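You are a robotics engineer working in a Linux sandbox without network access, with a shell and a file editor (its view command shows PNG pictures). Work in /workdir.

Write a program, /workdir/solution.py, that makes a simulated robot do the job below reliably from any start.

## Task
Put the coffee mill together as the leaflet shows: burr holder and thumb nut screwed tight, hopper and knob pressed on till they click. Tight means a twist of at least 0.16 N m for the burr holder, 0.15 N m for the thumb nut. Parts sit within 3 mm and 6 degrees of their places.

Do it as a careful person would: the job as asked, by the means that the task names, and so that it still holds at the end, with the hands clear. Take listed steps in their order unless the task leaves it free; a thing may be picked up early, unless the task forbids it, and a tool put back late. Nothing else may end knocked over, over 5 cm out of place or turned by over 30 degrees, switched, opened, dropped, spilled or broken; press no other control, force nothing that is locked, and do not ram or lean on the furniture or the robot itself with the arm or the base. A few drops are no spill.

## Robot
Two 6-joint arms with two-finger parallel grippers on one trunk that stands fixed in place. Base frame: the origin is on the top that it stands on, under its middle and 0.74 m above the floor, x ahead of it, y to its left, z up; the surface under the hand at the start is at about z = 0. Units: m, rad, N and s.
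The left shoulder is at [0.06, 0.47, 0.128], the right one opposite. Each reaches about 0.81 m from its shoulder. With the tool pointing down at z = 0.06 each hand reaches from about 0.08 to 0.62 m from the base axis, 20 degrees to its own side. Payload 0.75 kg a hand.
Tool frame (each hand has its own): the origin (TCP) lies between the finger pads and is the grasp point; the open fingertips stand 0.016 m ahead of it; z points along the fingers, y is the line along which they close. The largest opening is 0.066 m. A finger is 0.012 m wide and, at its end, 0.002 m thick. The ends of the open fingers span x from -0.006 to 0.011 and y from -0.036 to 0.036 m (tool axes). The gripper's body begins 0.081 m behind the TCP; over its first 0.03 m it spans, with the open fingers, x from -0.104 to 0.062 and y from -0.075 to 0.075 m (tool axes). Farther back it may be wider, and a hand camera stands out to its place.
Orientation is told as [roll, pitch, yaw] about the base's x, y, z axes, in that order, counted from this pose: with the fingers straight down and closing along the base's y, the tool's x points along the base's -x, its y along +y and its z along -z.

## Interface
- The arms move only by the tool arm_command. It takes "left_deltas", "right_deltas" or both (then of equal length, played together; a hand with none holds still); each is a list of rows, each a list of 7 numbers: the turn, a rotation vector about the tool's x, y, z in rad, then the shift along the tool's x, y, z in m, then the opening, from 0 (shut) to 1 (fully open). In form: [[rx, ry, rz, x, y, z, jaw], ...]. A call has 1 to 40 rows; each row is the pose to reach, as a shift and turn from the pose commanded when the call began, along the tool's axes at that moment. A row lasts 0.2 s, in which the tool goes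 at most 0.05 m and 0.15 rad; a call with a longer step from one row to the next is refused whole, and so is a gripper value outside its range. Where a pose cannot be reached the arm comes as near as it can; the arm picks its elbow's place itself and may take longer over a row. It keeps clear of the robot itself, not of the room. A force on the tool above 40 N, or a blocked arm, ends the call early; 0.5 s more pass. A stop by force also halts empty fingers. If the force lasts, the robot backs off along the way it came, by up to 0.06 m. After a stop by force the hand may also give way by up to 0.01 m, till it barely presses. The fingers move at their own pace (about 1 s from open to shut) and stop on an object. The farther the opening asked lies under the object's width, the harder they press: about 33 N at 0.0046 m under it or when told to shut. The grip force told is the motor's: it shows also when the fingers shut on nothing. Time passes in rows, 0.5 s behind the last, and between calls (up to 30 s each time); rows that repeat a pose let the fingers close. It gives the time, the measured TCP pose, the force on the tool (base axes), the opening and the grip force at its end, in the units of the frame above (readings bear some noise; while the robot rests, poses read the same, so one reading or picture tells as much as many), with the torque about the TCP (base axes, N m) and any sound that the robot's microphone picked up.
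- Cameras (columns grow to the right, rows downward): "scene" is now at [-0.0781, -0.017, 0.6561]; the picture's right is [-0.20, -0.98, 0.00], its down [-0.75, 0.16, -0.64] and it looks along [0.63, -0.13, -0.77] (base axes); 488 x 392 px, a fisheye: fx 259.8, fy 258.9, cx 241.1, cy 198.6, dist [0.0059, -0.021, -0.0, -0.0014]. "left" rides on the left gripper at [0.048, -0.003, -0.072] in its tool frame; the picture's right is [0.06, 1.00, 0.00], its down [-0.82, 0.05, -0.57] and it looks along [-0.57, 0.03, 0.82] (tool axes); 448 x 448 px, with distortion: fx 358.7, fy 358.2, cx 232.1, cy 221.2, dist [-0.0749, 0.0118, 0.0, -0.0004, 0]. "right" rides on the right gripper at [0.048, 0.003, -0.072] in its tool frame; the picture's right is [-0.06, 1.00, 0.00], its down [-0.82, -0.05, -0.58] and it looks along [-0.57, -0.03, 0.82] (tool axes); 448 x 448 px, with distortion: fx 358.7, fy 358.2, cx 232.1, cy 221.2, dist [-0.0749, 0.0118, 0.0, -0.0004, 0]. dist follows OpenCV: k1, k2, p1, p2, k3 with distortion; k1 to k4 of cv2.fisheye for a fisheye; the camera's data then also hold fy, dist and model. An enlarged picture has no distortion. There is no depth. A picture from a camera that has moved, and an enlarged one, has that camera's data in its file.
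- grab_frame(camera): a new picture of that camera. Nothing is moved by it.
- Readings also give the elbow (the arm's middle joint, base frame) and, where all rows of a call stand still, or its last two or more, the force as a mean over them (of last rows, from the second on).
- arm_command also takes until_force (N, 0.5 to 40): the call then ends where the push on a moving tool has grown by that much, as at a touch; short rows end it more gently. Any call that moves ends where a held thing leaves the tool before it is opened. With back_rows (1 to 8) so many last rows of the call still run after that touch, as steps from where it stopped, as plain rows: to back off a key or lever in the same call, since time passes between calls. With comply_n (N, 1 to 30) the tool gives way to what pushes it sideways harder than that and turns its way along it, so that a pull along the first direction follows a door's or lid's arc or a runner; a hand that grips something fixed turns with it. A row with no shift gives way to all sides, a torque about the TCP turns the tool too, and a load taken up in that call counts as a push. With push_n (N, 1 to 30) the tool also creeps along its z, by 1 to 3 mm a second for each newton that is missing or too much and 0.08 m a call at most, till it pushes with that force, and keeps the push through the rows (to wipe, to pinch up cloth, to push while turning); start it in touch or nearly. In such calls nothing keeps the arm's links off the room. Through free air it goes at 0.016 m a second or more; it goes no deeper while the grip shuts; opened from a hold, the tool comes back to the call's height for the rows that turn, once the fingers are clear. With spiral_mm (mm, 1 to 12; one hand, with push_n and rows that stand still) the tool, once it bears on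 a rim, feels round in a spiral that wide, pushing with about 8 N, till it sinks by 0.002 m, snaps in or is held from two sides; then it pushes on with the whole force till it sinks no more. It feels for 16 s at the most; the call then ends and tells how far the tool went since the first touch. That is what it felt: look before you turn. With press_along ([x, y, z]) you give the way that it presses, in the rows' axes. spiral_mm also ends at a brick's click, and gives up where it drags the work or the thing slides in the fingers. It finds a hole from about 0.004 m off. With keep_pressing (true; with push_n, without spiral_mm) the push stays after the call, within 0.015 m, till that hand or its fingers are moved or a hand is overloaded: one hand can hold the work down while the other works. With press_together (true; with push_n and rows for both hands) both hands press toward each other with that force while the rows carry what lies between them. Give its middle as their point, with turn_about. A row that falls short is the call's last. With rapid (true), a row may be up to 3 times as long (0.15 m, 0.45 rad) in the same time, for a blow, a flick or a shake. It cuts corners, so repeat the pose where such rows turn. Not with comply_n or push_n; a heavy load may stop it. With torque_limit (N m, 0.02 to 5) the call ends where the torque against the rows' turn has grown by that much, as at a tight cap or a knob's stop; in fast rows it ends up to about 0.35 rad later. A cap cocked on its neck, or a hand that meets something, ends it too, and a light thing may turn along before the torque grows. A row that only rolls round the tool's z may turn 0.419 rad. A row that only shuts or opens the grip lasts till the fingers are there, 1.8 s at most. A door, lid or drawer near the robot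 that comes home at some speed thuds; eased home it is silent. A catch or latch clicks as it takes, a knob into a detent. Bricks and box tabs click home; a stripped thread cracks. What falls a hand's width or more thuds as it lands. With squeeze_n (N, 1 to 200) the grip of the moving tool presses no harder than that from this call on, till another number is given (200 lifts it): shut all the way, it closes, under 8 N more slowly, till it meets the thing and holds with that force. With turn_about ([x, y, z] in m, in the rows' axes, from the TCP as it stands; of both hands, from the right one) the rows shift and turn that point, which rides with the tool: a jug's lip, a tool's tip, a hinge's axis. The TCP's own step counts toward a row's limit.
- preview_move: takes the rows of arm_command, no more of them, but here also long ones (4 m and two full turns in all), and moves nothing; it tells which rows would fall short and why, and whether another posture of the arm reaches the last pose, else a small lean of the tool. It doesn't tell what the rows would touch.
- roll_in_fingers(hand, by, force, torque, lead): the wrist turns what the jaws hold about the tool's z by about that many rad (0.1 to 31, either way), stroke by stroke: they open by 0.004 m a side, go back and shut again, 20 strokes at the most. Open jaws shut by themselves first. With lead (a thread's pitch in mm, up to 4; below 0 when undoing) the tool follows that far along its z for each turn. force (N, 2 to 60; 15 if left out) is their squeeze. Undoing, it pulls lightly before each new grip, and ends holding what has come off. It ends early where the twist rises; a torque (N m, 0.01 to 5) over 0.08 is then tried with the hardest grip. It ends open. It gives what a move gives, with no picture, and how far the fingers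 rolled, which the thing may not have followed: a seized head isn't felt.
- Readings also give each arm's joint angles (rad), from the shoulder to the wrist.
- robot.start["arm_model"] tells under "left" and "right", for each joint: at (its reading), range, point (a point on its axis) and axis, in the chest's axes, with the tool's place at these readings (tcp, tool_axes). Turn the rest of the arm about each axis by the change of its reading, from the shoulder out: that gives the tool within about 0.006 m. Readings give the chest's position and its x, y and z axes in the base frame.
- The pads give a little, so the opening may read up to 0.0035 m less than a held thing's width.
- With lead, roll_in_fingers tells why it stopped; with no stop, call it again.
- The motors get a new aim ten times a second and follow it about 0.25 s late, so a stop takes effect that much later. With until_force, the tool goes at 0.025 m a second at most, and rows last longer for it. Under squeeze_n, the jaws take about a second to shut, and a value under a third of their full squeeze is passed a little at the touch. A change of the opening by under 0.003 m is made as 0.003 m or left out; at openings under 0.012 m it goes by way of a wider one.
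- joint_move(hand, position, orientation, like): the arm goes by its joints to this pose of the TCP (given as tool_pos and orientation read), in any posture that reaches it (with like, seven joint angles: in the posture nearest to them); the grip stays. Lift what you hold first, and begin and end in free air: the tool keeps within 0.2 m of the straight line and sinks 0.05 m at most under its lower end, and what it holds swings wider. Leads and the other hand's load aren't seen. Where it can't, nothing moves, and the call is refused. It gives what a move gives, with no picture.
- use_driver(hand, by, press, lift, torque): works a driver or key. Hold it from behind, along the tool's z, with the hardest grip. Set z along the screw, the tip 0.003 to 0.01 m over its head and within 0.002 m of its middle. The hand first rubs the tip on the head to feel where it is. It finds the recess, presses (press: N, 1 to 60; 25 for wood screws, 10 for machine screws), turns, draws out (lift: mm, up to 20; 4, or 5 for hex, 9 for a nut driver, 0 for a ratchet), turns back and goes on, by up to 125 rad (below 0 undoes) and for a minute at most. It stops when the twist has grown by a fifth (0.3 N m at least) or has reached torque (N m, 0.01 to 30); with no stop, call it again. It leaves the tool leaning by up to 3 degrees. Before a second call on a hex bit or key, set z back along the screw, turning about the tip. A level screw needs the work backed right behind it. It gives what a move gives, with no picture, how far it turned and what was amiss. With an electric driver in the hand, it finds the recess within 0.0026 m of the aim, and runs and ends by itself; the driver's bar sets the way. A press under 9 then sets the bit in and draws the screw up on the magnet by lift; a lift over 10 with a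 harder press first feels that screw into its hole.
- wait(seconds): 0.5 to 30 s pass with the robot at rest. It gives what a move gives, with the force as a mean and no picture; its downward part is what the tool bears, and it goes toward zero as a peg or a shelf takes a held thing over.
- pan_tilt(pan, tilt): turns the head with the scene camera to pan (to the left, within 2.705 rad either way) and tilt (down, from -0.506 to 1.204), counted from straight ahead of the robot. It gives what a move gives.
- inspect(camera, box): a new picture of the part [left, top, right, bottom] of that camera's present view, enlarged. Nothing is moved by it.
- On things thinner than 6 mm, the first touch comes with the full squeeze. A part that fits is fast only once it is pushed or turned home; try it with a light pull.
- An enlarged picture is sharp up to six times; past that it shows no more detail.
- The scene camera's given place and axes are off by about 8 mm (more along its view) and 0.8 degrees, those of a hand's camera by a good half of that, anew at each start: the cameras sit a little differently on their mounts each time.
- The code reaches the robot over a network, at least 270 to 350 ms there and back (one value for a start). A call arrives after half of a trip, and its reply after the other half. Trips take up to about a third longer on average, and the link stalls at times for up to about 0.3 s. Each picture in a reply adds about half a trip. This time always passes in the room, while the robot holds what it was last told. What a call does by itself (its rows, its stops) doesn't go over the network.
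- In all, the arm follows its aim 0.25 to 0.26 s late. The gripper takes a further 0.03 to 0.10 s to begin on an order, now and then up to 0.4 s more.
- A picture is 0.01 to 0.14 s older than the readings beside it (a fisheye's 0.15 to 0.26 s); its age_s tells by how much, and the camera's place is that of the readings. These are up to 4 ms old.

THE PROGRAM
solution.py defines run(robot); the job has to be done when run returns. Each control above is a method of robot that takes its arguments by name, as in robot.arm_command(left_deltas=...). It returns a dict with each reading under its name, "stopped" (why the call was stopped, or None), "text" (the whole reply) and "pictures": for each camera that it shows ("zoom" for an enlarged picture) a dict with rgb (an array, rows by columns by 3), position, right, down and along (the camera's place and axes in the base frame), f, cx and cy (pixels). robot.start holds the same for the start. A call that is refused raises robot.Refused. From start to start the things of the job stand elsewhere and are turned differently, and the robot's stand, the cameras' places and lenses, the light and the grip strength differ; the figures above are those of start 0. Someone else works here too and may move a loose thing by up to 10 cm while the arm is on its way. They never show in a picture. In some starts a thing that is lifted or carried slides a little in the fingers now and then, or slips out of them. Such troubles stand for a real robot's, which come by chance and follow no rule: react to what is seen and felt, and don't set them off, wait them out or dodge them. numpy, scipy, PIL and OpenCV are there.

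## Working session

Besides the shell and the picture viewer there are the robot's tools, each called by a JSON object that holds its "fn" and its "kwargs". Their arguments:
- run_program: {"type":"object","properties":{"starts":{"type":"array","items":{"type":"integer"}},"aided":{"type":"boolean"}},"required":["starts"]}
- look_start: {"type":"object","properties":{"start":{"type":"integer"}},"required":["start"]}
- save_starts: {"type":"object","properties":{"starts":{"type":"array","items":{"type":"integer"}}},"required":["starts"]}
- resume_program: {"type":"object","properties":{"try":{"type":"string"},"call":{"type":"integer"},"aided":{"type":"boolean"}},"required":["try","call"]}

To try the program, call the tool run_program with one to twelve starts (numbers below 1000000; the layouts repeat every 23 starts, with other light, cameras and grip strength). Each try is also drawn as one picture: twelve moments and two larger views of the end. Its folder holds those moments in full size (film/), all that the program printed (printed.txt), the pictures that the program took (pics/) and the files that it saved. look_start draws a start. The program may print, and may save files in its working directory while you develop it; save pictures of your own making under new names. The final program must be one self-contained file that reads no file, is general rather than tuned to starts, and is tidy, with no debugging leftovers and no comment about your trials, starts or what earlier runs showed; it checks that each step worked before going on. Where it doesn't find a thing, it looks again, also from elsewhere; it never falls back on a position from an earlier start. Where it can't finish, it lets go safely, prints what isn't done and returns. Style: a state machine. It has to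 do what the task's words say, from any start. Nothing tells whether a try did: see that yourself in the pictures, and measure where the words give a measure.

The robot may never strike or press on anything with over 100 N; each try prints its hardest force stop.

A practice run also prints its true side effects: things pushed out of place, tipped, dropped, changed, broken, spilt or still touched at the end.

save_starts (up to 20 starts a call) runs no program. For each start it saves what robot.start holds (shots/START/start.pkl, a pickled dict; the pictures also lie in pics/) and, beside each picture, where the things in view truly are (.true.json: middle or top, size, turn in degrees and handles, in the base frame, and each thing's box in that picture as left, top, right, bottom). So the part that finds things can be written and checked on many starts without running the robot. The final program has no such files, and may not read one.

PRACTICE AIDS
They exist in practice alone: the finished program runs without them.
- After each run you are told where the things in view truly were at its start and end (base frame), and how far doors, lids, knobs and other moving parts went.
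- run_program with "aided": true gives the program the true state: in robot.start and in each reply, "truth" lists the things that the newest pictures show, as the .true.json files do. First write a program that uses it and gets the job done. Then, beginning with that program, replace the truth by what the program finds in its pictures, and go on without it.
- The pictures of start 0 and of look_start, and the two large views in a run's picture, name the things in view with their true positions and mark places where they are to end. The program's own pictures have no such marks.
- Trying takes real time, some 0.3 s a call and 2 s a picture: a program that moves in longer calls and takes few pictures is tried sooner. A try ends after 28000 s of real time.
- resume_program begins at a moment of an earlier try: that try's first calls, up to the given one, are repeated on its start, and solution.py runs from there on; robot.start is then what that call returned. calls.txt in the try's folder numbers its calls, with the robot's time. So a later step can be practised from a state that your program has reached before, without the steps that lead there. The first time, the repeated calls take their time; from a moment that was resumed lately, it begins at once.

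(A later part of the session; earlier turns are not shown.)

```bash
cd /workdir; cat src/40_arm*
```

```text
# ------------------------------------------------------------------ arms

JOINTS = [0, 1, 3, 4, 5, 6]
FULL_OPENING = 0.066
TIP = 16 * MM
PLAY = slack(1.0, 1.6, 0.4, 0.35)
STRETCHED_ELBOW, STRAIGHT_WRIST, ROLL_RANGE = 0.33, 0.25, 2.88
STIFFNESS, WRIST_FRICTION = np.array([200, 225, 360, 50, 50, 12]), 0.04


def read_pose(reply, side):
    angles = Rotation.from_euler('xyz', reply[side + '_orientation']).as_matrix()
    return Pose(angles @ FINGERS_DOWN, reply[side + '_tool_pos'])


class Arm(Frame):
    """An arm. Its unknowns are the offsets of its joints; tool and camera hang on it as frames."""

    def __init__(self, belief, link, side):
        self.link, self.side, self.sign = link, side, 1 if side == 'left' else -1
        model, start = link.start['arm_model'][side], link.start
        chest = Pose(np.array(start['chest axes']).T, start['chest position'])
        self.zero = np.array(model['at'])[JOINTS]
        self.limits = np.array(model['range'])[JOINTS] + [0.06, -0.06]
        self.limits[2, 0] = STRETCHED_ELBOW
        self.axes = unit(np.array(model['axis'])[JOINTS] @ chest.R.T)
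        self.pivots = chest.world(np.array(model['point'])[JOINTS])
        self.home = chest @ Pose(Rotation.from_matrix(np.array(model['tool_axes']).T).as_matrix(), model['tcp'])
        self.shoulder, self.roll_sign = self.pivots[1], np.sign(self.axes[5] @ self.home.axis)
        super().__init__(belief, None, np.zeros(6), np.array([0.5, 0.6, 0.6, 1.4, 1.2, 3.0]) * DEG)
        self.read = self.aim = read_pose(start, side)
        self.q = np.array(start[side + '_joint angles'])[JOINTS]
        self.trim = np.zeros((2, 6))
        self.jaw, self.width = 1.0, start[side + '_grip_width']
        self.load, self.load_width = None, 0.0
        self.tool = Frame(belief, self, Pose(), PLAY, hand_shape(self.width))
        self.camera = Camera(belief, link, side, self.tool, self.read, start['pictures'][side], slack(4.5, 5, 0.3, 0.3))

    def chain(self, q):
        """The joints' axes, points on them, and the tool's pose at the angles q."""
        moved, axes, pivots = Pose(), [], []
        for axis, pivot, R in zip(self.axes, self.pivots, turn(self.axes * (q - self.zero)[:, None])):
            axes.append(moved.R @ axis)
            pivots.append(moved.world(pivot))
            moved = moved @ Pose(R, pivot - R @ pivot)
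        return np.array(axes), np.array(pivots), moved @ self.home

    def solve(self, goal, q):
        """The angles nearest to q that give the pose, or None."""
        for _ in range(25):
            axes, pivots, pose = self.chain(q)
            miss = np.r_[goal.p - pose.p, 0.2 * turn_vector(goal.R @ pose.R.T)]
            if np.linalg.norm(miss) < 1e-6:
                return q
            J = np.vstack([np.cross(axes, pose.p - pivots).T, 0.2 * axes.T])
            step = np.linalg.solve(J.T @ J + 1e-6 * np.eye(6), J.T @ miss)
            q = q + step / max(1.0, np.abs(step).max() / 0.4)
        return None

    def pose(self):
        return self.chain(self.q + self.value)[2]

    def tool_at(self, q):
        return self.chain(q + self.value)[2] @ self.tool.value

    def nudge(self, step):
        self.value = self.value + step

    def twists(self):
        axes, pivots, _ = self.chain(self.q + self.value)
        return np.vstack([np.cross(pivots, axes).T, axes.T])

    def update(self, reply):
        """Takes in new readings. What was known of the tool's play fades as the arm moves."""
        read, told = read_pose(reply, self.side), np.array(reply[self.side + '_joint angles'])[JOINTS]
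        way = np.linalg.norm(read.p - self.read.p) / 0.15 + np.linalg.norm(turn_vector(read.R @ self.read.R.T)) / 1.5
        q = self.solve(read, told)
        self.read, self.camera.carrier, self.q = read, read, told if q is None else q
        kept = np.exp(-way - 0.03 * min(way / 0.005, 1))
        self.tool.value = Pose().towards(self.tool.value, kept)
        self.belief.cov[self.tool.slot, :] *= kept
        self.belief.cov[:, self.tool.slot] *= kept
        self.tool.loosen(PLAY * np.sqrt(1 - kept ** 2))
        width = reply[self.side + '_grip_width']
        if abs(width - self.width) > 0.2 * MM:
            self.width, self.tool.shape = width, hand_shape(width)

    def angles_for(self, goal, near=None):
        """The joint readings at which the tool truly has this pose, or None where it is out of reach.

        The wrist bends down for a tool that points down, and up for a level one.
        """
        bend = 1 if goal.axis[2] < -0.4 else -1
        if near is None:
            waist = -self.sign * bearing(goal.p - 0.2 * goal.axis - self.shoulder)
            near = np.array([waist, 0.1, 1.4, 0, 1.6, 0] if bend > 0 else [waist, -0.2, 2.6, 0, -0.85, 0])
            pose = self.chain(near)[2]
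            swung = turn_between(pose.axis, goal.axis) @ pose.R
            near[5] = turn_vector(goal.R @ swung.T) @ goal.axis * self.roll_sign
        q = self.solve(goal @ self.tool.value.inverse(), near + self.value)
        if q is None:
            return None
        q = q - self.value
        fits = np.all((q > self.limits[:, 0]) & (q < self.limits[:, 1])) and bend * q[4] > STRAIGHT_WRIST
        return q if fits else None

    def reaches(self, *goals, roll=ROLL_RANGE):
        return all(q is not None and abs(q[5]) < roll for q in map(self.angles_for, goals))

    def is_level(self):
        return self.q[4] < 0

    def lag(self, q, heading):
        """How far the aim must lie off q against weight and friction, for joints that go this way (-1 to 1)."""
        _, pivots, pose = self.chain(q)
        reach = np.linalg.norm((pose.p - 0.11 * pose.axis - pivots[1])[:2]) - 0.4
        sag = np.array([0, -20 - 60 * reach, -6.5, 0, 0, 0]) * 1e-3
        band = np.array([2.3, 16 + 36 * reach, 6.5, 2.8, 3.5, 3.2]) * 1e-3
        low, high = sag - band + self.trim[0], sag + band + self.trim[1]
        return (high + low) / 2 + heading * np.maximum(high - low, 0) / 2

    def strain(self, q, push):
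        """How far the aim must lie off q for the tool to push down with this force."""
        axes, pivots, pose = self.chain(q)
        return np.cross(axes, pose.p - pivots) @ -UP * (push + min(push, 3.0)) / STIFFNESS

    def command(self, rows, aim, **options):
        """Sends rows that end at aim; gives the reason if not all of them ran."""
        reply = self.link.call('arm_command', **{self.side + '_deltas': [[*row, self.jaw] for row in rows]}, **options)
        short = 'out of reach' in reply['text'] or np.linalg.norm(turn_vector(aim.R @ self.read.R.T)) > 0.25
        self.aim, stop = aim, reply['stopped'] or short and 'it fell short'
        if stop:
            self.swing(self.q)
        if self.load and self.width < max(self.load_width - 10 * MM, 0.5 * self.load_width):
            lost, self.load = self.load, None
            lost.upset = True
            lost.forget()
            raise Trouble(f'the {lost.name} has left the {self.side} hand')
        return stop

    def rows(self, aims):
        rows, last = [], self.aim
        for aim in aims:
            n = int(max(np.linalg.norm(aim.p - last.p) / 0.048, np.linalg.norm(turn_vector(aim.R @ last.R.T)) / 0.145))
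            for k in range(n + 1):
                step = self.aim.inverse() @ last.towards(aim, (k + 1) / (n + 1))
                rows.append([*turn_vector(step.R), *step.p])
            last = aim
        return rows

    def follow(self, path, push=None):
        """Goes through these joint angles, leading each joint against its friction, and comes to rest there.

        push is the downward force to hold; None says that the way is free, so that the friction can be learnt.
        """
        aims, heading, turned = [], np.zeros(6), self.q.copy()
        DEV['q0'] = self.q.copy(), self.aim  #DEV
        for i, q in enumerate(path):
            ahead = path[min(i + 1, len(path) - 1)] - turned
            heading = np.where(np.abs(ahead) > 0.6e-3, np.sign(ahead), heading)
            turned = np.where(np.abs(ahead) > 0.6e-3, q, turned)
            aims.append(self.chain(q + self.lag(q, heading) + self.strain(q, push or 0))[2])
        aims += [aims[-1]] * 2 + [self.chain(q + self.lag(q, 0) + self.strain(q, push or 0))[2]]
        while aims:
            n = next((k for k in range(1, len(aims)) if np.linalg.norm(turn_vector(aims[k].R @ self.aim.R.T)) > 2.8),
                     len(aims))
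            while n > 1 and len(self.rows(aims[:n])) > 40:
                n = min(n - 1, 36)
            stop = self.command(self.rows(aims[:n]), aims[n - 1])
            if stop:
                raise Trouble(f'the {self.side} arm did not get there: {stop}')
            aims = aims[n:]
        dev_follow(self, path, heading, push)  #DEV
        if push is None:
            self.trim[(heading > 0).astype(int), range(6)] += 0.4 * np.abs(heading) * np.clip(q - self.q, -6e-3, 6e-3)
            self.trim = np.clip(self.trim, -8e-3, 8e-3)

    def line(self, start, q, goal, step):
        """Joint angles along a straight way from the pose start (at q) to goal."""
        end = self.angles_for(goal)
        if end is None:
            raise Trouble(f'the {self.side} hand cannot reach {np.round(goal.p, 3)}')
        roll = (end[5] - q[5]) * self.roll_sign
        unrolled = goal @ Pose(about_z(-roll))
        angle = np.linalg.norm(turn_vector(unrolled.R @ start.R.T)) + abs(roll)
        n = int(max(np.linalg.norm(goal.p - start.p) / step, angle / 0.12)) + 1
        path = []
        for k in range(1, n + 1):
            guess = q + (end - q) / (n + 1 - k)
            found = self.angles_for(start.towards(unrolled, k / n) @ Pose(about_z(k / n * roll)), guess)
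            q = guess if found is None else found
            path.append(q)
        return path

    def path(self, goals, step):
        """Joint angles along straight lines through these true poses, easing in at the end."""
        path, start, q = [], self.tool.pose(), self.q
        for goal in goals:
            path += self.line(start, q, goal, step)
            start, q = goal, path[-1]
        if len(path) > 3:
            path[-1:] = [path[-2] + (path[-1] - path[-2]) * share for share in (0.65, 0.92, 1.0)]
        return path

    def go(self, goal, step=0.015, push=None):
        self.follow(self.path([goal], step), push)

    def settle(self, goal, within=0.7 * MM):
        """Corrects the tool's pose till it is as near to goal as asked."""
        for _ in range(3):
            miss = goal.inverse() @ self.tool.pose()
            if np.linalg.norm(miss.p * [1, 1, 0.6]) < within and np.linalg.norm(turn_vector(miss.R)) < 0.7 * DEG:
                break
            self.go(goal)

    def press(self, force):
        """Stays where it is and pushes down with this force."""
        self.follow([self.q] * 2, force)

    def roll(self, angle, rate=0.4, limit=None):
        """Turns the wrist alone, clockwise as seen from behind; tells whether it has met the torque limit."""
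        rows, options = int(abs(angle) / rate) + 1, {'torque_limit': limit} if limit else {}
        for steps in np.array_split(np.full(rows, angle / rows), int(max(abs(angle) / 3.0, rows / 38)) + 1):
            turns = np.cumsum([*steps, 0])
            stop = self.command([[0, 0, a, 0, 0, 0] for a in turns], self.aim @ Pose(about_z(turns[-1])), **options)
            if stop and 'torque' not in stop:
                raise Trouble(f'the {self.side} wrist did not turn: {stop}')
            if stop or limit and np.sign(angle) * self.twist() > limit + WRIST_FRICTION:
                return True
        return False

    @property
    def rolled(self):
        """How far the wrist stands turned clockwise from its middle."""
        return self.roll_sign * self.q[5]

    def swing(self, q):
        """Goes by the joints to these angles. This also ties the aim to a known pose."""
        aim = self.chain(q + self.lag(q, 0))[2]
        self.link.call('joint_move', hand=self.side, position=list(aim.p), like=list(np.insert(q, 2, 0.0)),
                       orientation=list(Rotation.from_matrix(aim.R @ FINGERS_DOWN).as_euler('xyz')))
        self.aim = aim

    def open(self, opening):
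        """Opens the fingers this wide; 0 shuts them with all their force."""
        self.jaw = float(np.clip(opening / FULL_OPENING, 0, 1))
        self.command([[0] * 6] * 2, self.aim)

    def twist(self):
        """The torque with which the held thing resists a clockwise turn."""
        return self.link.reply[self.side + '_wrist_torque'][2]


class Link:
    """Passes calls to the robot, hands the readings to the arms and keeps what was heard."""

    def __init__(self, robot):
        self.robot, self.start, self.reply, self.arms, self.heard = robot, robot.start, robot.start, [], ''

    def call(self, name, **arguments):
        try:
            reply = getattr(self.robot, name)(**arguments)
        except self.robot.Refused as refusal:
            raise Trouble(f'{name} was refused: {refusal}') from None
        self.heard += f" {reply['heard']}" if reply.get('heard') else ''
        if 'left_tool_pos' in reply:
            self.reply = reply
            for arm in self.arms:
                arm.update(reply)
        return reply
```

```bash
cd /workdir; cat src/50_bench*
```

```text
# ---------------------------------------------------------------- parts

@dataclass
class Spec:
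    """How a part is held and where it goes, in mm and degrees. Heights on the base are those of the part's foot."""
    tips: float  # height of the fingertips on the part
    width: float  # between the pads when it is held
    opening: float  # of the fingers on their way to it
    base: str  # the part that it goes on
    marks: tuple  # the parts to see it against
    gates: tuple  # heights at which it has to be lined up
    rest: float  # height when it is put on
    seat: float  # height when it is fastened
    skew: float = 90  # how far the grip may be turned from the part's x
    key: float = 0  # it fits every so many degrees (0: any way round)
    period: float = 0  # it looks the same every so many degrees (0: it is round)
    x: float = 0  # of its place on the base
    stray: float = 7  # put on, it lies no farther than this from its place
    sag: float = 5  # and leans no more than this


SPECS = {
    'jar': Spec(63, 48.5, 66, '', (), (2,), 0, 0, stray=30),
    'holder': Spec(18.5, 48.6, 66, 'jar', ('jar',), (72,), 65, 59, skew=50, period=180),
    'spindle': Spec(40, 9.5, 36, 'holder', ('holder',), (29,), 17, 17, period=90),
    'ring': Spec(13.5, 38.4, 54, 'holder', ('holder', 'spindle'), (100, 29), 17, 17, skew=35, key=180, period=180),
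    'hopper': Spec(30, 57.8, 66, 'holder', ('holder', 'spindle'), (100, 58, 33), 18.3, 17.2),
    'crank': Spec(3, 17.9, 40, 'spindle', ('hopper', 'spindle'), (83, 70), 58, 58, skew=0, key=90, period=360, sag=14),
    'nut': Spec(3.5, 22.6, 38, 'spindle', ('hopper', 'crank', 'spindle'), (83,), 76, 70, sag=15),
    'knob': Spec(17, 26.6, 48, 'crank', ('crank',), (26,), 10, 6.3, x=79.6, sag=10),
}


@dataclass
class Fall:
    """How a part that has fallen over lies and is gripped, in mm and degrees."""
    waist: tuple  # the point between the pads
    lies: tuple = ((90, 0, 0), (180, 0, 0))  # its turns out of the upright
    rising: tuple = (2, 1)  # of these axes, the first that lies level is the next to be raised


FALLS = {
    'jar': Fall((0, 0, 30)),
    'holder': Fall((0, 0, 9)),
    'spindle': Fall((0, 0, 26), ((97, 0, 0),)),
    'ring': Fall((0, 0, 11)),
    'hopper': Fall((0, 0, 25)),
    'crank': Fall((35, 0, 3), ((90, 0, 0), (-90, 0, 0), (0, 189, 0), (0, -90, 0)), (0, 2)),
    'nut': Fall((0, 0, 7)),
    'knob': Fall((0, 0, 21), ((79, 0, 0), (180, 0, 0))),
}
TIP_FROM, TIP_TO = -38 * DEG, 52 * DEG


class Part(Frame):
    """A part of the mill. It hangs on nothing while it lies about, else on a tool or on its base."""

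    def __init__(self, belief, name, base):
        super().__init__(belief, None, Pose(), slack())
        self.name, self.spec, self.fall, self.base = name, SPECS[name], FALLS[name], base
        self.width, self.height = self.spec.width * MM, SHAPES[name].cloud[:, 2].max()
        self.taken_at, self.fitted, self.upset = None, False, False

    def found(self, pose, doubt):
        self.shape = SHAPES[self.name]
        self.place(None, pose, doubt)

    def forget(self):
        self.shape = None
        self.place(None, self.pose(), slack())

    def cloud(self):
        return self.pose().world(SHAPES[self.name].cloud)

    def shake(self, share=1.0):
        """Allows for how it may have shifted since the last look."""
        if self.parent is None or self.fitted and self.name == 'jar':
            self.loosen(share * slack(0.3, 0, 0, 0.5))
        elif self.fitted:
            self.loosen(share * (slack(0.05, 0, 0.15, 0.7) if self.name in ('spindle', 'crank') else slack(spin=0.3)))
        else:
            self.loosen(share * slack(0.25, 0.3, 0.4, 0.5))

    def seating(self):
        """Its pose over its place on the base."""
        return (self.base.pose().inverse() @ self.pose()).shifted([-self.spec.x * MM, 0, 0])

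    def over_place(self, height, spin):
        return self.base.pose() @ Pose(about_z(spin), (self.spec.x * MM, 0, height))

    def fallen(self):
        return self.pose().lean > 45 * DEG

    def stance(self):
        """The level frame in which grips are given; on a fallen part, its x shows the end to be raised."""
        pose = self.pose()
        if not self.fallen():
            return pose.upright()
        waist = pose.world(np.multiply(self.fall.waist, MM))
        rising = next(pose.R[:, k] for k in self.fall.rising if abs(pose.R[2, k]) < 0.7)
        return Pose(about_z(bearing(rising)), (*waist[:2], max(waist[2], self.cloud()[:, 2].min() + 9 * MM)))

    def grip(self, spin, pitch=0.0, aside=0.0):
        """The tool's pose on the part; aside shifts the pads along the tool's x."""
        height = 0 if self.fallen() else self.spec.tips + 4 + 5 * np.sin(pitch)
        return hand_pose(height * MM * UP, spin, pitch) @ Pose(p=(-aside, 0, 4 * MM - TIP))

    def spins(self, step):
        """The turns of the hand at which it can grip the part."""
        round_and_upside_down = self.name != 'crank' and self.pose().lean > 135 * DEG
        skew = 90 if round_and_upside_down else 0 if self.fallen() else self.spec.skew
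        return [spin * DEG for spin in range(0, 360, step) if abs(wrap(spin, 180)) <= skew]


# ------------------------------------------------------ handling the parts

WORK_AREA_DEPTH = 0.48


class Bench:
    """Two arms, the belief about the parts, and the ways to look at, take and carry them."""

    def __init__(self, robot):
        self.link, self.belief = Link(robot), Belief()
        self.arms = self.link.arms = [Arm(self.belief, self.link, side) for side in ('left', 'right')]
        self.spot, self.parts = Frame(self.belief, None, Pose(), slack()), {}
        for name, spec in SPECS.items():
            self.parts[name] = Part(self.belief, name, self.parts.get(spec.base, self.spot))
        self.rims = np.zeros((0, 3))

    def other(self, arm):
        return self.arms[arm is self.arms[0]]

    def loose_parts(self):
        return [part for part in self.parts.values() if part.parent is None]

    def mill(self):
        return [part for part in self.parts.values() if part.fitted]

    # Looking

    def fit_all(self, view, parts):
        """Fits the parts to the picture, the plainly seen ones first; gives the agreement of each."""
        waiting = list(parts)
        for needed in (GOOD_AGREEMENT, LEAST_AGREEMENT)[len(parts) < 2:]:
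            for part in list(waiting):
                before = self.belief.snapshot()
                if view.seek(part) > needed:
                    waiting.remove(part)
                else:
                    self.belief.restore(before)
        return np.array([0.0 if part in waiting else view.agreement(part) for part in parts])

    def confirm(self, view, parts):
        """Gives those of the parts that the picture shows, if need be allowing that they or the camera have moved."""
        dev_before(self)  #DEV
        parts = [part for part in parts if len(view.edges(part)[0]) > 45 or view.share_shown(part) > 0.7]
        before, weights = self.belief.snapshot(), np.sqrt([len(view.edges(part)[0]) for part in parts])
        scores = self.fit_all(view, parts)
        dev_scores(parts, scores, weights)  #DEV
        if np.any(scores < GOOD_AGREEMENT):
            narrow = self.belief.snapshot()
            self.belief.restore(before)
            for part in self.parts.values():
                if part.fitted or part in parts:
                    part.shake(10)
            if view.camera.parent:
                view.camera.parent.loosen(1.5 * PLAY)
            wide = self.fit_all(view, parts)
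            gain = weights @ (np.maximum(wide, LEAST_AGREEMENT) - np.maximum(scores, LEAST_AGREEMENT)) / weights.sum()
            dev_scores(parts, wide, weights, gain)  #DEV
            if gain > 0.04:
                scores = wide
            else:
                self.belief.restore(narrow)
        return [part for part, score in zip(parts, scores) if score > LEAST_AGREEMENT]

    def find_spin(self, view, part):
        """Tries the part at every turn about its axis, and takes the one that the picture shows."""
        start, scores = part.value, []
        spins = np.arange(0, part.spec.period, 2) * DEG
        for spin in spins:
            part.value = start @ Pose(about_z(spin))
            _, pixels, normals = view.edges(part, 3.0)
            scores.append(view.match(pixels[None], normals, view.grain)[0] if len(pixels) > 10 else 0)
        spin = wrap(spins[np.argmax(scores)], part.spec.period * DEG)
        dev_spin(part, spin, scores)  #DEV
        part.value = start
        if max(scores) > max(scores[:3] + scores[-2:]) + 0.01:
            part.value = start @ Pose(about_z(spin))
            part.loosen(slack(0.5, 0, 0, 4))
            view.fit([part])

    def study(self, arm, parts, margin=6 * MM):
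        """Looks at these parts with the arm's camera and corrects the belief; gives those that were seen."""
        view = arm.camera.look(np.vstack([part.cloud() for part in parts]), margin)
        for part in self.parts.values():
            part.shake()
        seen = self.confirm(view, parts)
        dev_view(self, view, parts)  #DEV
        return seen

    def calibrate_camera(self, arm):
        """Finds where the camera sits on the hand, from the fingers in its picture."""
        view, start, results = arm.camera.look(), self.belief.snapshot(), []
        for depth in (0, 8 * MM, -8 * MM, 15 * MM, -15 * MM):
            arm.camera.nudge(np.r_[depth * arm.camera.nominal.axis, 0, 0, 0])
            results.append((view.seek(arm.tool, tries=6), self.belief.snapshot()))
            dev_score(arm.tool, results[-1][0])  #DEV
            self.belief.restore(start)
            if results[-1][0] > 0.93:
                break
        score, best = max(results, key=lambda result: result[0])
        if score < LEAST_AGREEMENT:
            raise Trouble(f'the {arm.side} camera does not show its fingers')
        self.belief.restore(best)
        dev_view(self, view, [arm.tool])  #DEV

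    def looking_pose(self, arm, point, yaw, down, distance):
        """The tool's pose at which the camera looks at point, towards yaw and so far below the horizon."""
        tilt = np.arcsin(-arm.camera.nominal.axis[0])
        R = hand_pose(point, yaw, np.pi / 2 - down - tilt).R
        return self.within_reach(arm, Pose(R, point - R @ arm.camera.value.world([0, 0, distance])))

    # Moving

    def obstacles(self, *skipped):
        clouds = [body.pose().world(body.shape.cloud) for body in self.belief.bodies() if body not in skipped]
        return np.vstack([self.rims, *clouds])

    def moving_cloud(self, arm):
        """The hand and its load, in the tool's frame."""
        load = [arm.load.value.world(arm.load.shape.cloud)] if arm.load else []
        return np.vstack([arm.tool.shape.cloud[::2], *load])

    def within_reach(self, arm, pose):
        """The pose, drawn towards the arm's shoulder as far as it has to be."""
        inwards = level(bearing(arm.shoulder - pose.p))
        for back in np.arange(0, 0.2, 0.005):
            if all(arm.angles_for(pose.shifted((back - spare) * inwards)) is not None for spare in (3 * MM, 0)):
                return pose.shifted(back * inwards)
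        raise Trouble(f'the {arm.side} hand cannot get near {np.round(pose.p, 3)}')

    def raised(self, arm, pose, rise):
        """The pose, raised by this much or as far as the arm can."""
        for height in np.arange(rise, 0, -0.02):
            with suppress(Trouble):
                return self.within_reach(arm, pose.shifted(height * UP))
        return pose

    def travel(self, arm, goal):
        """Takes the tool to goal by the lowest arch that keeps clear of the parts and the other hand."""
        start, cloud, others = arm.tool.pose(), self.moving_cloud(arm), cKDTree(self.obstacles(arm.tool, arm.load))
        if np.linalg.norm(goal.p - start.p) < 3 * MM and np.allclose(goal.R, start.R, atol=0.02):
            return

        def gap(pose):
            return min(0.03, others.query(pose.world(cloud), distance_upper_bound=0.03)[0].min())

        ends, ways = [(end.p, gap(end) - 3 * MM) for end in (start, goal)], []
        for height in max(start.p[2], goal.p[2]) + np.arange(0, 0.13, 0.025):
            corners = [self.raised(arm, end, height - end.p[2]) for end in (start, goal) if end.p[2] < height - 8 * MM]
            path = arm.path([*corners, goal], 0.03)
            spare = min(gap(pose) - min(0.025, *(room + 0.2 * np.linalg.norm(pose.p - p) for p, room in ends))
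                        for pose in map(arm.tool_at, path))
            ways.append((spare, path))
            if spare > 0:
                break
        spare, path = max(ways, key=lambda way: way[0])
        dev_log(self, 'travel', arm.side, len(ways), round(spare * 1000, 1), ps(goal))  #DEV
        if spare < -12 * MM:
            raise Trouble(f'the {arm.side} hand has no free way to {np.round(goal.p, 3)}')
        arm.follow(path)

    def withdraw(self, arm):
        """Draws the hand straight out from among the parts."""
        tool, others = arm.tool.pose(), self.obstacles(arm.load, *(a.tool for a in self.arms))
        near = others[np.linalg.norm((others - tool.p)[:, :2], axis=1) < 0.05]
        if len(near) and arm.is_level():
            arm.go(tool.shifted(-0.055 * tool.axis), push=0)
        elif len(near):
            rise = near[:, 2].max() + 14 * MM - tool.world(self.moving_cloud(arm))[:, 2].min()
            if rise > 3 * MM:
                arm.go(self.raised(arm, tool, rise), step=0.01, push=0)

    def move(self, arm, goal):
        """Travels to goal; a change between a level and a downward hand is made beside the work."""
        if arm.is_level() != (goal.axis[2] > -0.4):
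            yaw = -50 * DEG * arm.sign
            stages = [hand_pose(arm.shoulder * [1, 1, 0] + 0.27 * level(yaw) + 0.22 * UP, yaw, 35 * DEG),
                      level_pose(arm.shoulder * [1, 1, 0] + 0.34 * level(yaw) + 0.2 * UP, yaw, 0)]
            here, there = stages[::-1] if arm.is_level() else stages
            self.travel(arm, here)
            arm.swing(arm.angles_for(there))
        self.travel(arm, goal)

    def rest(self, arm):
        self.move(arm, hand_pose((0.32, 0.3 * arm.sign, 0.25), -0.6 * arm.sign))

    def watch(self, arm):
        """Takes the hand to where its camera sees the mill from the side."""
        arm.jaw, middle = 1.0, (self.mill() or [self.spot])[0].pose().p + 0.1 * UP
        self.move(arm, self.looking_pose(arm, middle, bearing(middle - arm.shoulder), 20 * DEG, 0.27))

    # Taking and letting go

    def yard(self, arm, part):
        """A place and heading on the bare table at which the arm has room to tip a fallen part up."""
        others, options = cKDTree(self.obstacles(part, *(arm.tool for arm in self.arms))), []
        for x, y, yaw in product((0.1, 0.14), (0.17, 0.23), np.arange(0, 360, 30) * DEG):
            poses = [hand_pose((x, y * arm.sign, z), yaw + spin, pitch) for z in (0.02, 0.1)
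                     for spin, pitch in ((np.pi, 0), (-0.3, TIP_FROM), (0.3, TIP_FROM), (0, TIP_TO))]
            if arm.reaches(*poses):
                gap = min(others.query(pose.world(OPEN_HAND.cloud[::4]))[0].min() for pose in poses)
                options.append((gap, Pose(about_z(yaw), (x, y * arm.sign, 0))))
        return max(options, key=lambda option: option[0])[1]

    def grips(self, arm, part):
        """The grips to choose from, each with its cost. A fallen part is taken aslant only where it can be tipped."""
        if not part.fallen():
            return [(part.grip(spin, pitch * DEG, 2 * MM), pitch / 12) for spin in part.spins(15) for pitch in (0, 15, 30)]
        in_yard = self.yard(arm, part).inverse() @ part.stance()
        aslant = [spin for spin in part.spins(15) if abs(wrap(in_yard.yaw + spin)) < 0.3
                  and np.linalg.norm(in_yard.p[:2]) < 0.04 and (spin == 0 or len(part.spins(15)) > 2)]
        return ([(part.grip(spin, TIP_FROM, 3 * MM), 0) for spin in aslant]
                + [(part.grip(spin, 0, 3 * MM), 10) for spin in part.spins(15)])

    def plan_grip(self, part, arms):
        """The arm, and its tool's pose on the part, that take it with room to spare and within reach."""
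        stance, cloud = part.stance(), hand_shape(part.spec.opening * MM).cloud
        others, options = cKDTree(self.obstacles(part, *(arm.tool for arm in self.arms))), []
        for arm in arms:
            out = (stance.p - arm.shoulder) * [1, 1, 0]
            for grip, cost in self.grips(arm, part):
                tool, above = stance @ grip, self.over_part(part, grip, 10 * MM)
                gap = min(others.query(pose.world(cloud), distance_upper_bound=0.02)[0].min()
                          for pose in (tool, tool.towards(above, 0.5)))
                cost += (max(0, 15 * MM - gap) / (4 * MM)) ** 2 + np.linalg.norm(out) / 0.08
                cost += max(0, tool.world(cloud)[:, 0].max() - WORK_AREA_DEPTH) / 0.02
                cost += 0.3 * abs(wrap(tool.yaw + np.pi - bearing(out)))
                if gap > 4.5 * MM:
                    options.append((cost, arm, grip, (tool, above.shifted(8 * MM * unit(out)))))
        for _, arm, grip, poses in sorted(options, key=lambda option: option[0]):
            if arm.reaches(*poses):
                return arm, grip
        raise Trouble(f'no hand can take the {part.name}')

    def over_part(self, part, grip, clear):
        """The tool's pose above its grip on the part, the fingertips this far over the part's top."""
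        tool = part.stance() @ grip
        return tool.shifted((part.cloud()[:, 2].max() + clear - tool.world(OPEN_HAND.cloud)[:, 2].min()) * UP)

    def hover(self, arm, part, grip, clear=0.04):
        arm.jaw = part.spec.opening * MM / FULL_OPENING
        self.move(arm, self.within_reach(arm, self.over_part(part, grip, clear)))

    def take(self, arm, part, grip):
        """From above the part: lines the fingers up, lowers them round it and shuts them."""
        arm.go(self.over_part(part, grip, 6 * MM))
        for _ in range(3):
            if not self.study(arm, [part]):
                if part.parent is None:
                    part.forget()
                raise Trouble(f'the {part.name} is not under the {arm.side} hand')
            goal = self.over_part(part, grip, 6 * MM)
            if np.linalg.norm((goal.p - arm.tool.pose().p)[:2]) < 1.5 * MM:
                break
            arm.go(goal)
        arm.go(part.stance() @ grip, step=0.008)
        self.study(arm, [part])
        self.shut_on(arm, part, grip)

    def shut_on(self, arm, part, grip):
        arm.settle(part.stance() @ grip)
        dev_miss(self, arm, part.stance() @ grip, 'grip')  #DEV
        arm.open(0)
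        dev_log(self, 'width', part.name, arm.width, self.link.reply[arm.side + '_gripper_force'])  #DEV
        if arm.width < 3 * MM or not part.fallen() and abs(arm.width - part.width) > 2.5 * MM:
            arm.open(part.spec.opening * MM)
            raise Trouble(f'the {arm.side} hand has missed the {part.name}')
        arm.load, arm.load_width = part, arm.width

    def let_go(self, arm, base, opening=None):
        """Takes the strain off the held part and opens the fingers; from now on it hangs on base."""
        part = arm.load
        arm.press(0)
        arm.load = None
        if part.parent is arm.tool:
            part.attach(base, slack())
        part.loosen(slack(0.7, 0.7, 0.7, 2))
        arm.open(opening or part.spec.opening * MM)
```

```bash
cd /workdir; cat src/60_finder*
```

```text
# ------------------------------------------------------ finding the parts

TRAY_FLOOR, TRAY_RIM, TRAY_AREA = 4 * MM, 12 * MM, 0.18 ** 2
TABLE = (0.04, -0.58), (0.5, 0.58)
SURE_AGREEMENT = 0.58
COLOURS = {'jar': (117, 112, 101), 'holder': (32, 33, 29), 'spindle': (88, 85, 69), 'ring': (144, 137, 114),
           'hopper': (78, 30, 17), 'crank': (98, 98, 92), 'nut': (79, 67, 19), 'knob': (84, 58, 32)}


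def colour_distance(seen, known):
    """How far a colour is from a known one; light and camera alone make up to about 1.5."""
    a, b = (np.log(np.array([r / g, b / g, r + g + b])) for r, g, b in np.add([seen, known], 4.0))
    return np.linalg.norm((a - b) / np.r_[0.11 + 0.17 * np.abs(b[:2]), 0.5])


class Finder:
    """Finds the trays and the loose parts, with the head's camera or a hand's."""

    def __init__(self, bench):
        self.bench, self.belief, self.head, self.outlines = bench, bench.belief, None, []

    def aim_head(self):
        link = self.bench.link
        link.call('pan_tilt', pan=-0.2, tilt=1.0)
        picture = link.call('grab_frame', camera='scene')['pictures']['scene']
        self.head = Camera(self.belief, link, 'scene', None, Pose(), picture, slack(10, 12, 0.9, 0.9))

    def find_trays(self):
        view = self.head.look()
        red, green, blue = np.moveaxis(view.smooth, 2, 0)
        mask = (green > 1.2 * red + 3) & (green > 1.15 * blue + 3)
        self.outlines = []
        for contour in cv2.findContours(mask.astype(np.uint8), cv2.RETR_EXTERNAL, cv2.CHAIN_APPROX_NONE)[0]:
            pixels = cv2.convexHull(contour)[:, 0].astype(float)
            area = cv2.contourArea(view.on_level(pixels, TRAY_RIM)[:, :2].astype(np.float32))
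            if 0.6 * TRAY_AREA < area < 1.5 * TRAY_AREA:
                self.outlines.append((view, pixels))
        dev_view(self.bench, view, [])  #DEV

    def trays(self):
        """The corners of each tray's rim."""
        boxes = [cv2.boxPoints(cv2.minAreaRect(view.on_level(pixels, TRAY_RIM)[:, :2].astype(np.float32)))
                 for view, pixels in self.outlines]
        return [np.c_[box, np.full(4, TRAY_RIM)] for box in boxes]

    def rims(self):
        """Points along the outer and the inner edge of the trays' rims."""
        squares = [tray.mean(0) + share * (tray - tray.mean(0)) for tray in self.trays() for share in (1, 0.94)]
        return np.vstack([np.zeros((0, 3))] + [between(s[i - 1], s[i], 4 * MM) for s in squares for i in range(4)])

    def floor(self, point):
        inside = any(cv2.pointPolygonTest(tray[:, :2].astype(np.float32), tuple(point[:2]), False) > 0
                     for tray in self.trays())
        return TRAY_FLOOR if inside else 0.0

    def survey(self):
        """Looks the trays over with the head's camera and, if a part is still missing or has fallen, the table."""
        trays = [tray.mean(0) for tray in self.trays()]
        table = [np.array([x, y, 0]) for y in (-0.12, 0.12, -0.36, 0.36) for x in (0.34, 0.14)]
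        loose = self.bench.loose_parts()
        for middles in [trays + table] if any(part.upset for part in loose) else [trays, table]:
            self.review(*(self.head.look(middle + circle(0.14, 0.02, 0.05)[0]) for middle in middles))
            if all(part.shape for part in loose):
                break

    def scout(self, part):
        """Looks for a part that the head does not show with the hands' cameras, from above."""
        bench = self.bench
        for arm in bench.arms:
            for x, y in ((0.36, 0.28), (0.33, 0.08), (0.14, 0.14)):
                if part.shape is None:
                    point = np.array([x, y * arm.sign, 0])
                    bench.move(arm, bench.looking_pose(arm, point, bearing(point - arm.shoulder), 65 * DEG, 0.33))
                    self.review(arm.camera.look())
            bench.rest(arm)

    def find_mill(self, arm):
        """Finds the mill again after it has been moved: roughly with the head's camera, then with this hand's."""
        bench, mill = self.bench, self.bench.mill()
        for hand in bench.arms:
            bench.rest(hand)
        mill[0].loosen(slack(50))
        view = self.head.look(mill[0].pose().p + circle(0.18, 0.05, 0.05)[0])
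        found = bench.confirm(view, sorted(mill, key=lambda part: -part.width * part.height))
        dev_view(bench, view, mill)  #DEV
        mill[0].loosen(slack(3))
        bench.watch(arm)
        if not found or not bench.study(arm, mill, 0.02):
            raise Trouble('the mill is nowhere to be seen')
        for part in mill:
            if part.spec.period:
                bench.find_spin(arm.camera.look(part.cloud(), 6 * MM), part)

    def review(self, *views):
        """Confirms the loose parts that the pictures should show, and searches them for the missing ones."""
        bench, seen = self.bench, []
        for view in views:
            shown = [part for part in bench.loose_parts() if part.shape and view.share_shown(part) > 0.7]
            confirmed = bench.confirm(view, shown)
            for part in shown:
                if part in confirmed:
                    seen.append((view, part))
                else:
                    part.forget()
        finds = [(*self.trial(view, part, pose), view, part)
                 for part in bench.loose_parts() if not part.shape for view in views
                 for lie in ((0, 0, 0), *part.fall.lies * part.upset) for pose in self.hunt(view, part, lie)]
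        dev_finds(bench, finds)  #DEV
        for score, pose, view, part in sorted(finds, key=lambda find: -find[0]):
            apart = cKDTree(bench.obstacles()).query(pose.world(SHAPES[part.name].cloud))[0].mean() > 8 * MM
            if score > SURE_AGREEMENT and apart and not part.shape:
                part.found(pose, slack(100, 0.2, 0.1, 5) if pose.lean < 45 * DEG else slack(100, 1, 2, 5))
                view.fit([part])
                seen.append((view, part))
        for view, part in seen:
            if part.shape and part.spec.period:
                bench.find_spin(view, part)
        for part in bench.loose_parts():
            part.loosen(slack(1.5))
        for view in views:  #DEV
            dev_view(bench, view, bench.loose_parts())  #DEV

    def resting(self, part, pose):
        """The pose, at the height at which the part touches the table or a tray."""
        cloud = pose.world(SHAPES[part.name].cloud)
        return pose.shifted((self.floor(cloud.mean(0)) - cloud[:, 2].min()) * UP)

    def trial(self, view, part, pose):
        """How well the part agrees with the picture near this pose, and where; the belief stays as it was."""
        before = self.belief.snapshot()
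        self.belief.cov *= 0
        part.found(pose, slack(4, 1, 0.3, 5))
        score, fitted = view.seek(part, tries=2) if view.share_shown(part) > 0.8 else 0.0, part.pose()
        if score > LEAST_AGREEMENT:
            colour = COLOURS['holder' if part.name == 'jar' and pose.lean > 135 * DEG else part.name]  # its foot is dark
            score -= 0.1 * max(0, colour_distance(view.colour(part), colour) - 1.5)
            score -= 0.15 * (part.name in ('nut', 'knob'))  # so few edges are easily mistaken
        part.forget()
        self.belief.restore(before)
        score += 0.05 * part.upset * pose.axis @ part.pose().axis  # in doubt, it still points the way it did
        return score, self.resting(part, Pose(turn_between(fitted.R @ pose.R[2], UP) @ fitted.R, fitted.p))

    def hunt(self, view, part, lie):
        """The few poses on the table at which the edges of the part, lying this way, fit the picture best."""
        shape, grain, finds = SHAPES[part.name], cv2.GaussianBlur(view.grain, (0, 0), 1.5), []
        lying = turn(np.multiply(lie, DEG))
        cloud = shape.cloud @ lying.T
        foot = np.r_[cloud.mean(0)[:2], cloud[:, 2].min()]
        period = 360 if abs(lying[2, 2]) < 0.99 else part.spec.period * (part.upset or part.name == 'crank')
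        for us, vs in product(*(np.array_split(np.arange(0, size, 4.0), 4) for size in view.size)):
            places = view.on_level(np.array(list(product(us, vs))), TRAY_FLOOR / 2)
            places = places[np.all((places[:, :2] > TABLE[0]) & (places[:, :2] < TABLE[1]), axis=1)]
            for yaw in range(0, period + 1, 8) if len(places) else ():
                turned = Pose(about_z(yaw * DEG)) @ Pose(lying, -foot)
                pose = turned.shifted(places.mean(0))
                eye = pose.local(view.pose().p)
                points, tangents = shape.outline(eye, 4 * MM)
                keep = np.flatnonzero(~shape.hides(points, eye))
                keep = keep[::len(keep) // 50 + 1]
                pixels = view.pixel((places[:, None] + turned.world(points[keep])).reshape(-1, 3))
                normals = view.normals(pose, points[keep], tangents[keep])[1]
                scores = view.match(pixels.reshape(len(places), -1, 2), normals, grain)
                finds.append((scores.max(), turned.shifted(places[scores.argmax()])))
        poses = []
        for _, pose in sorted(finds, key=lambda find: -find[0]):
            if len(poses) < 3 and all(np.linalg.norm(pose.p - other.p) > 8 * MM for other in poses):
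                poses.append(pose)
        return [self.resting(part, pose) for pose in poses]
```

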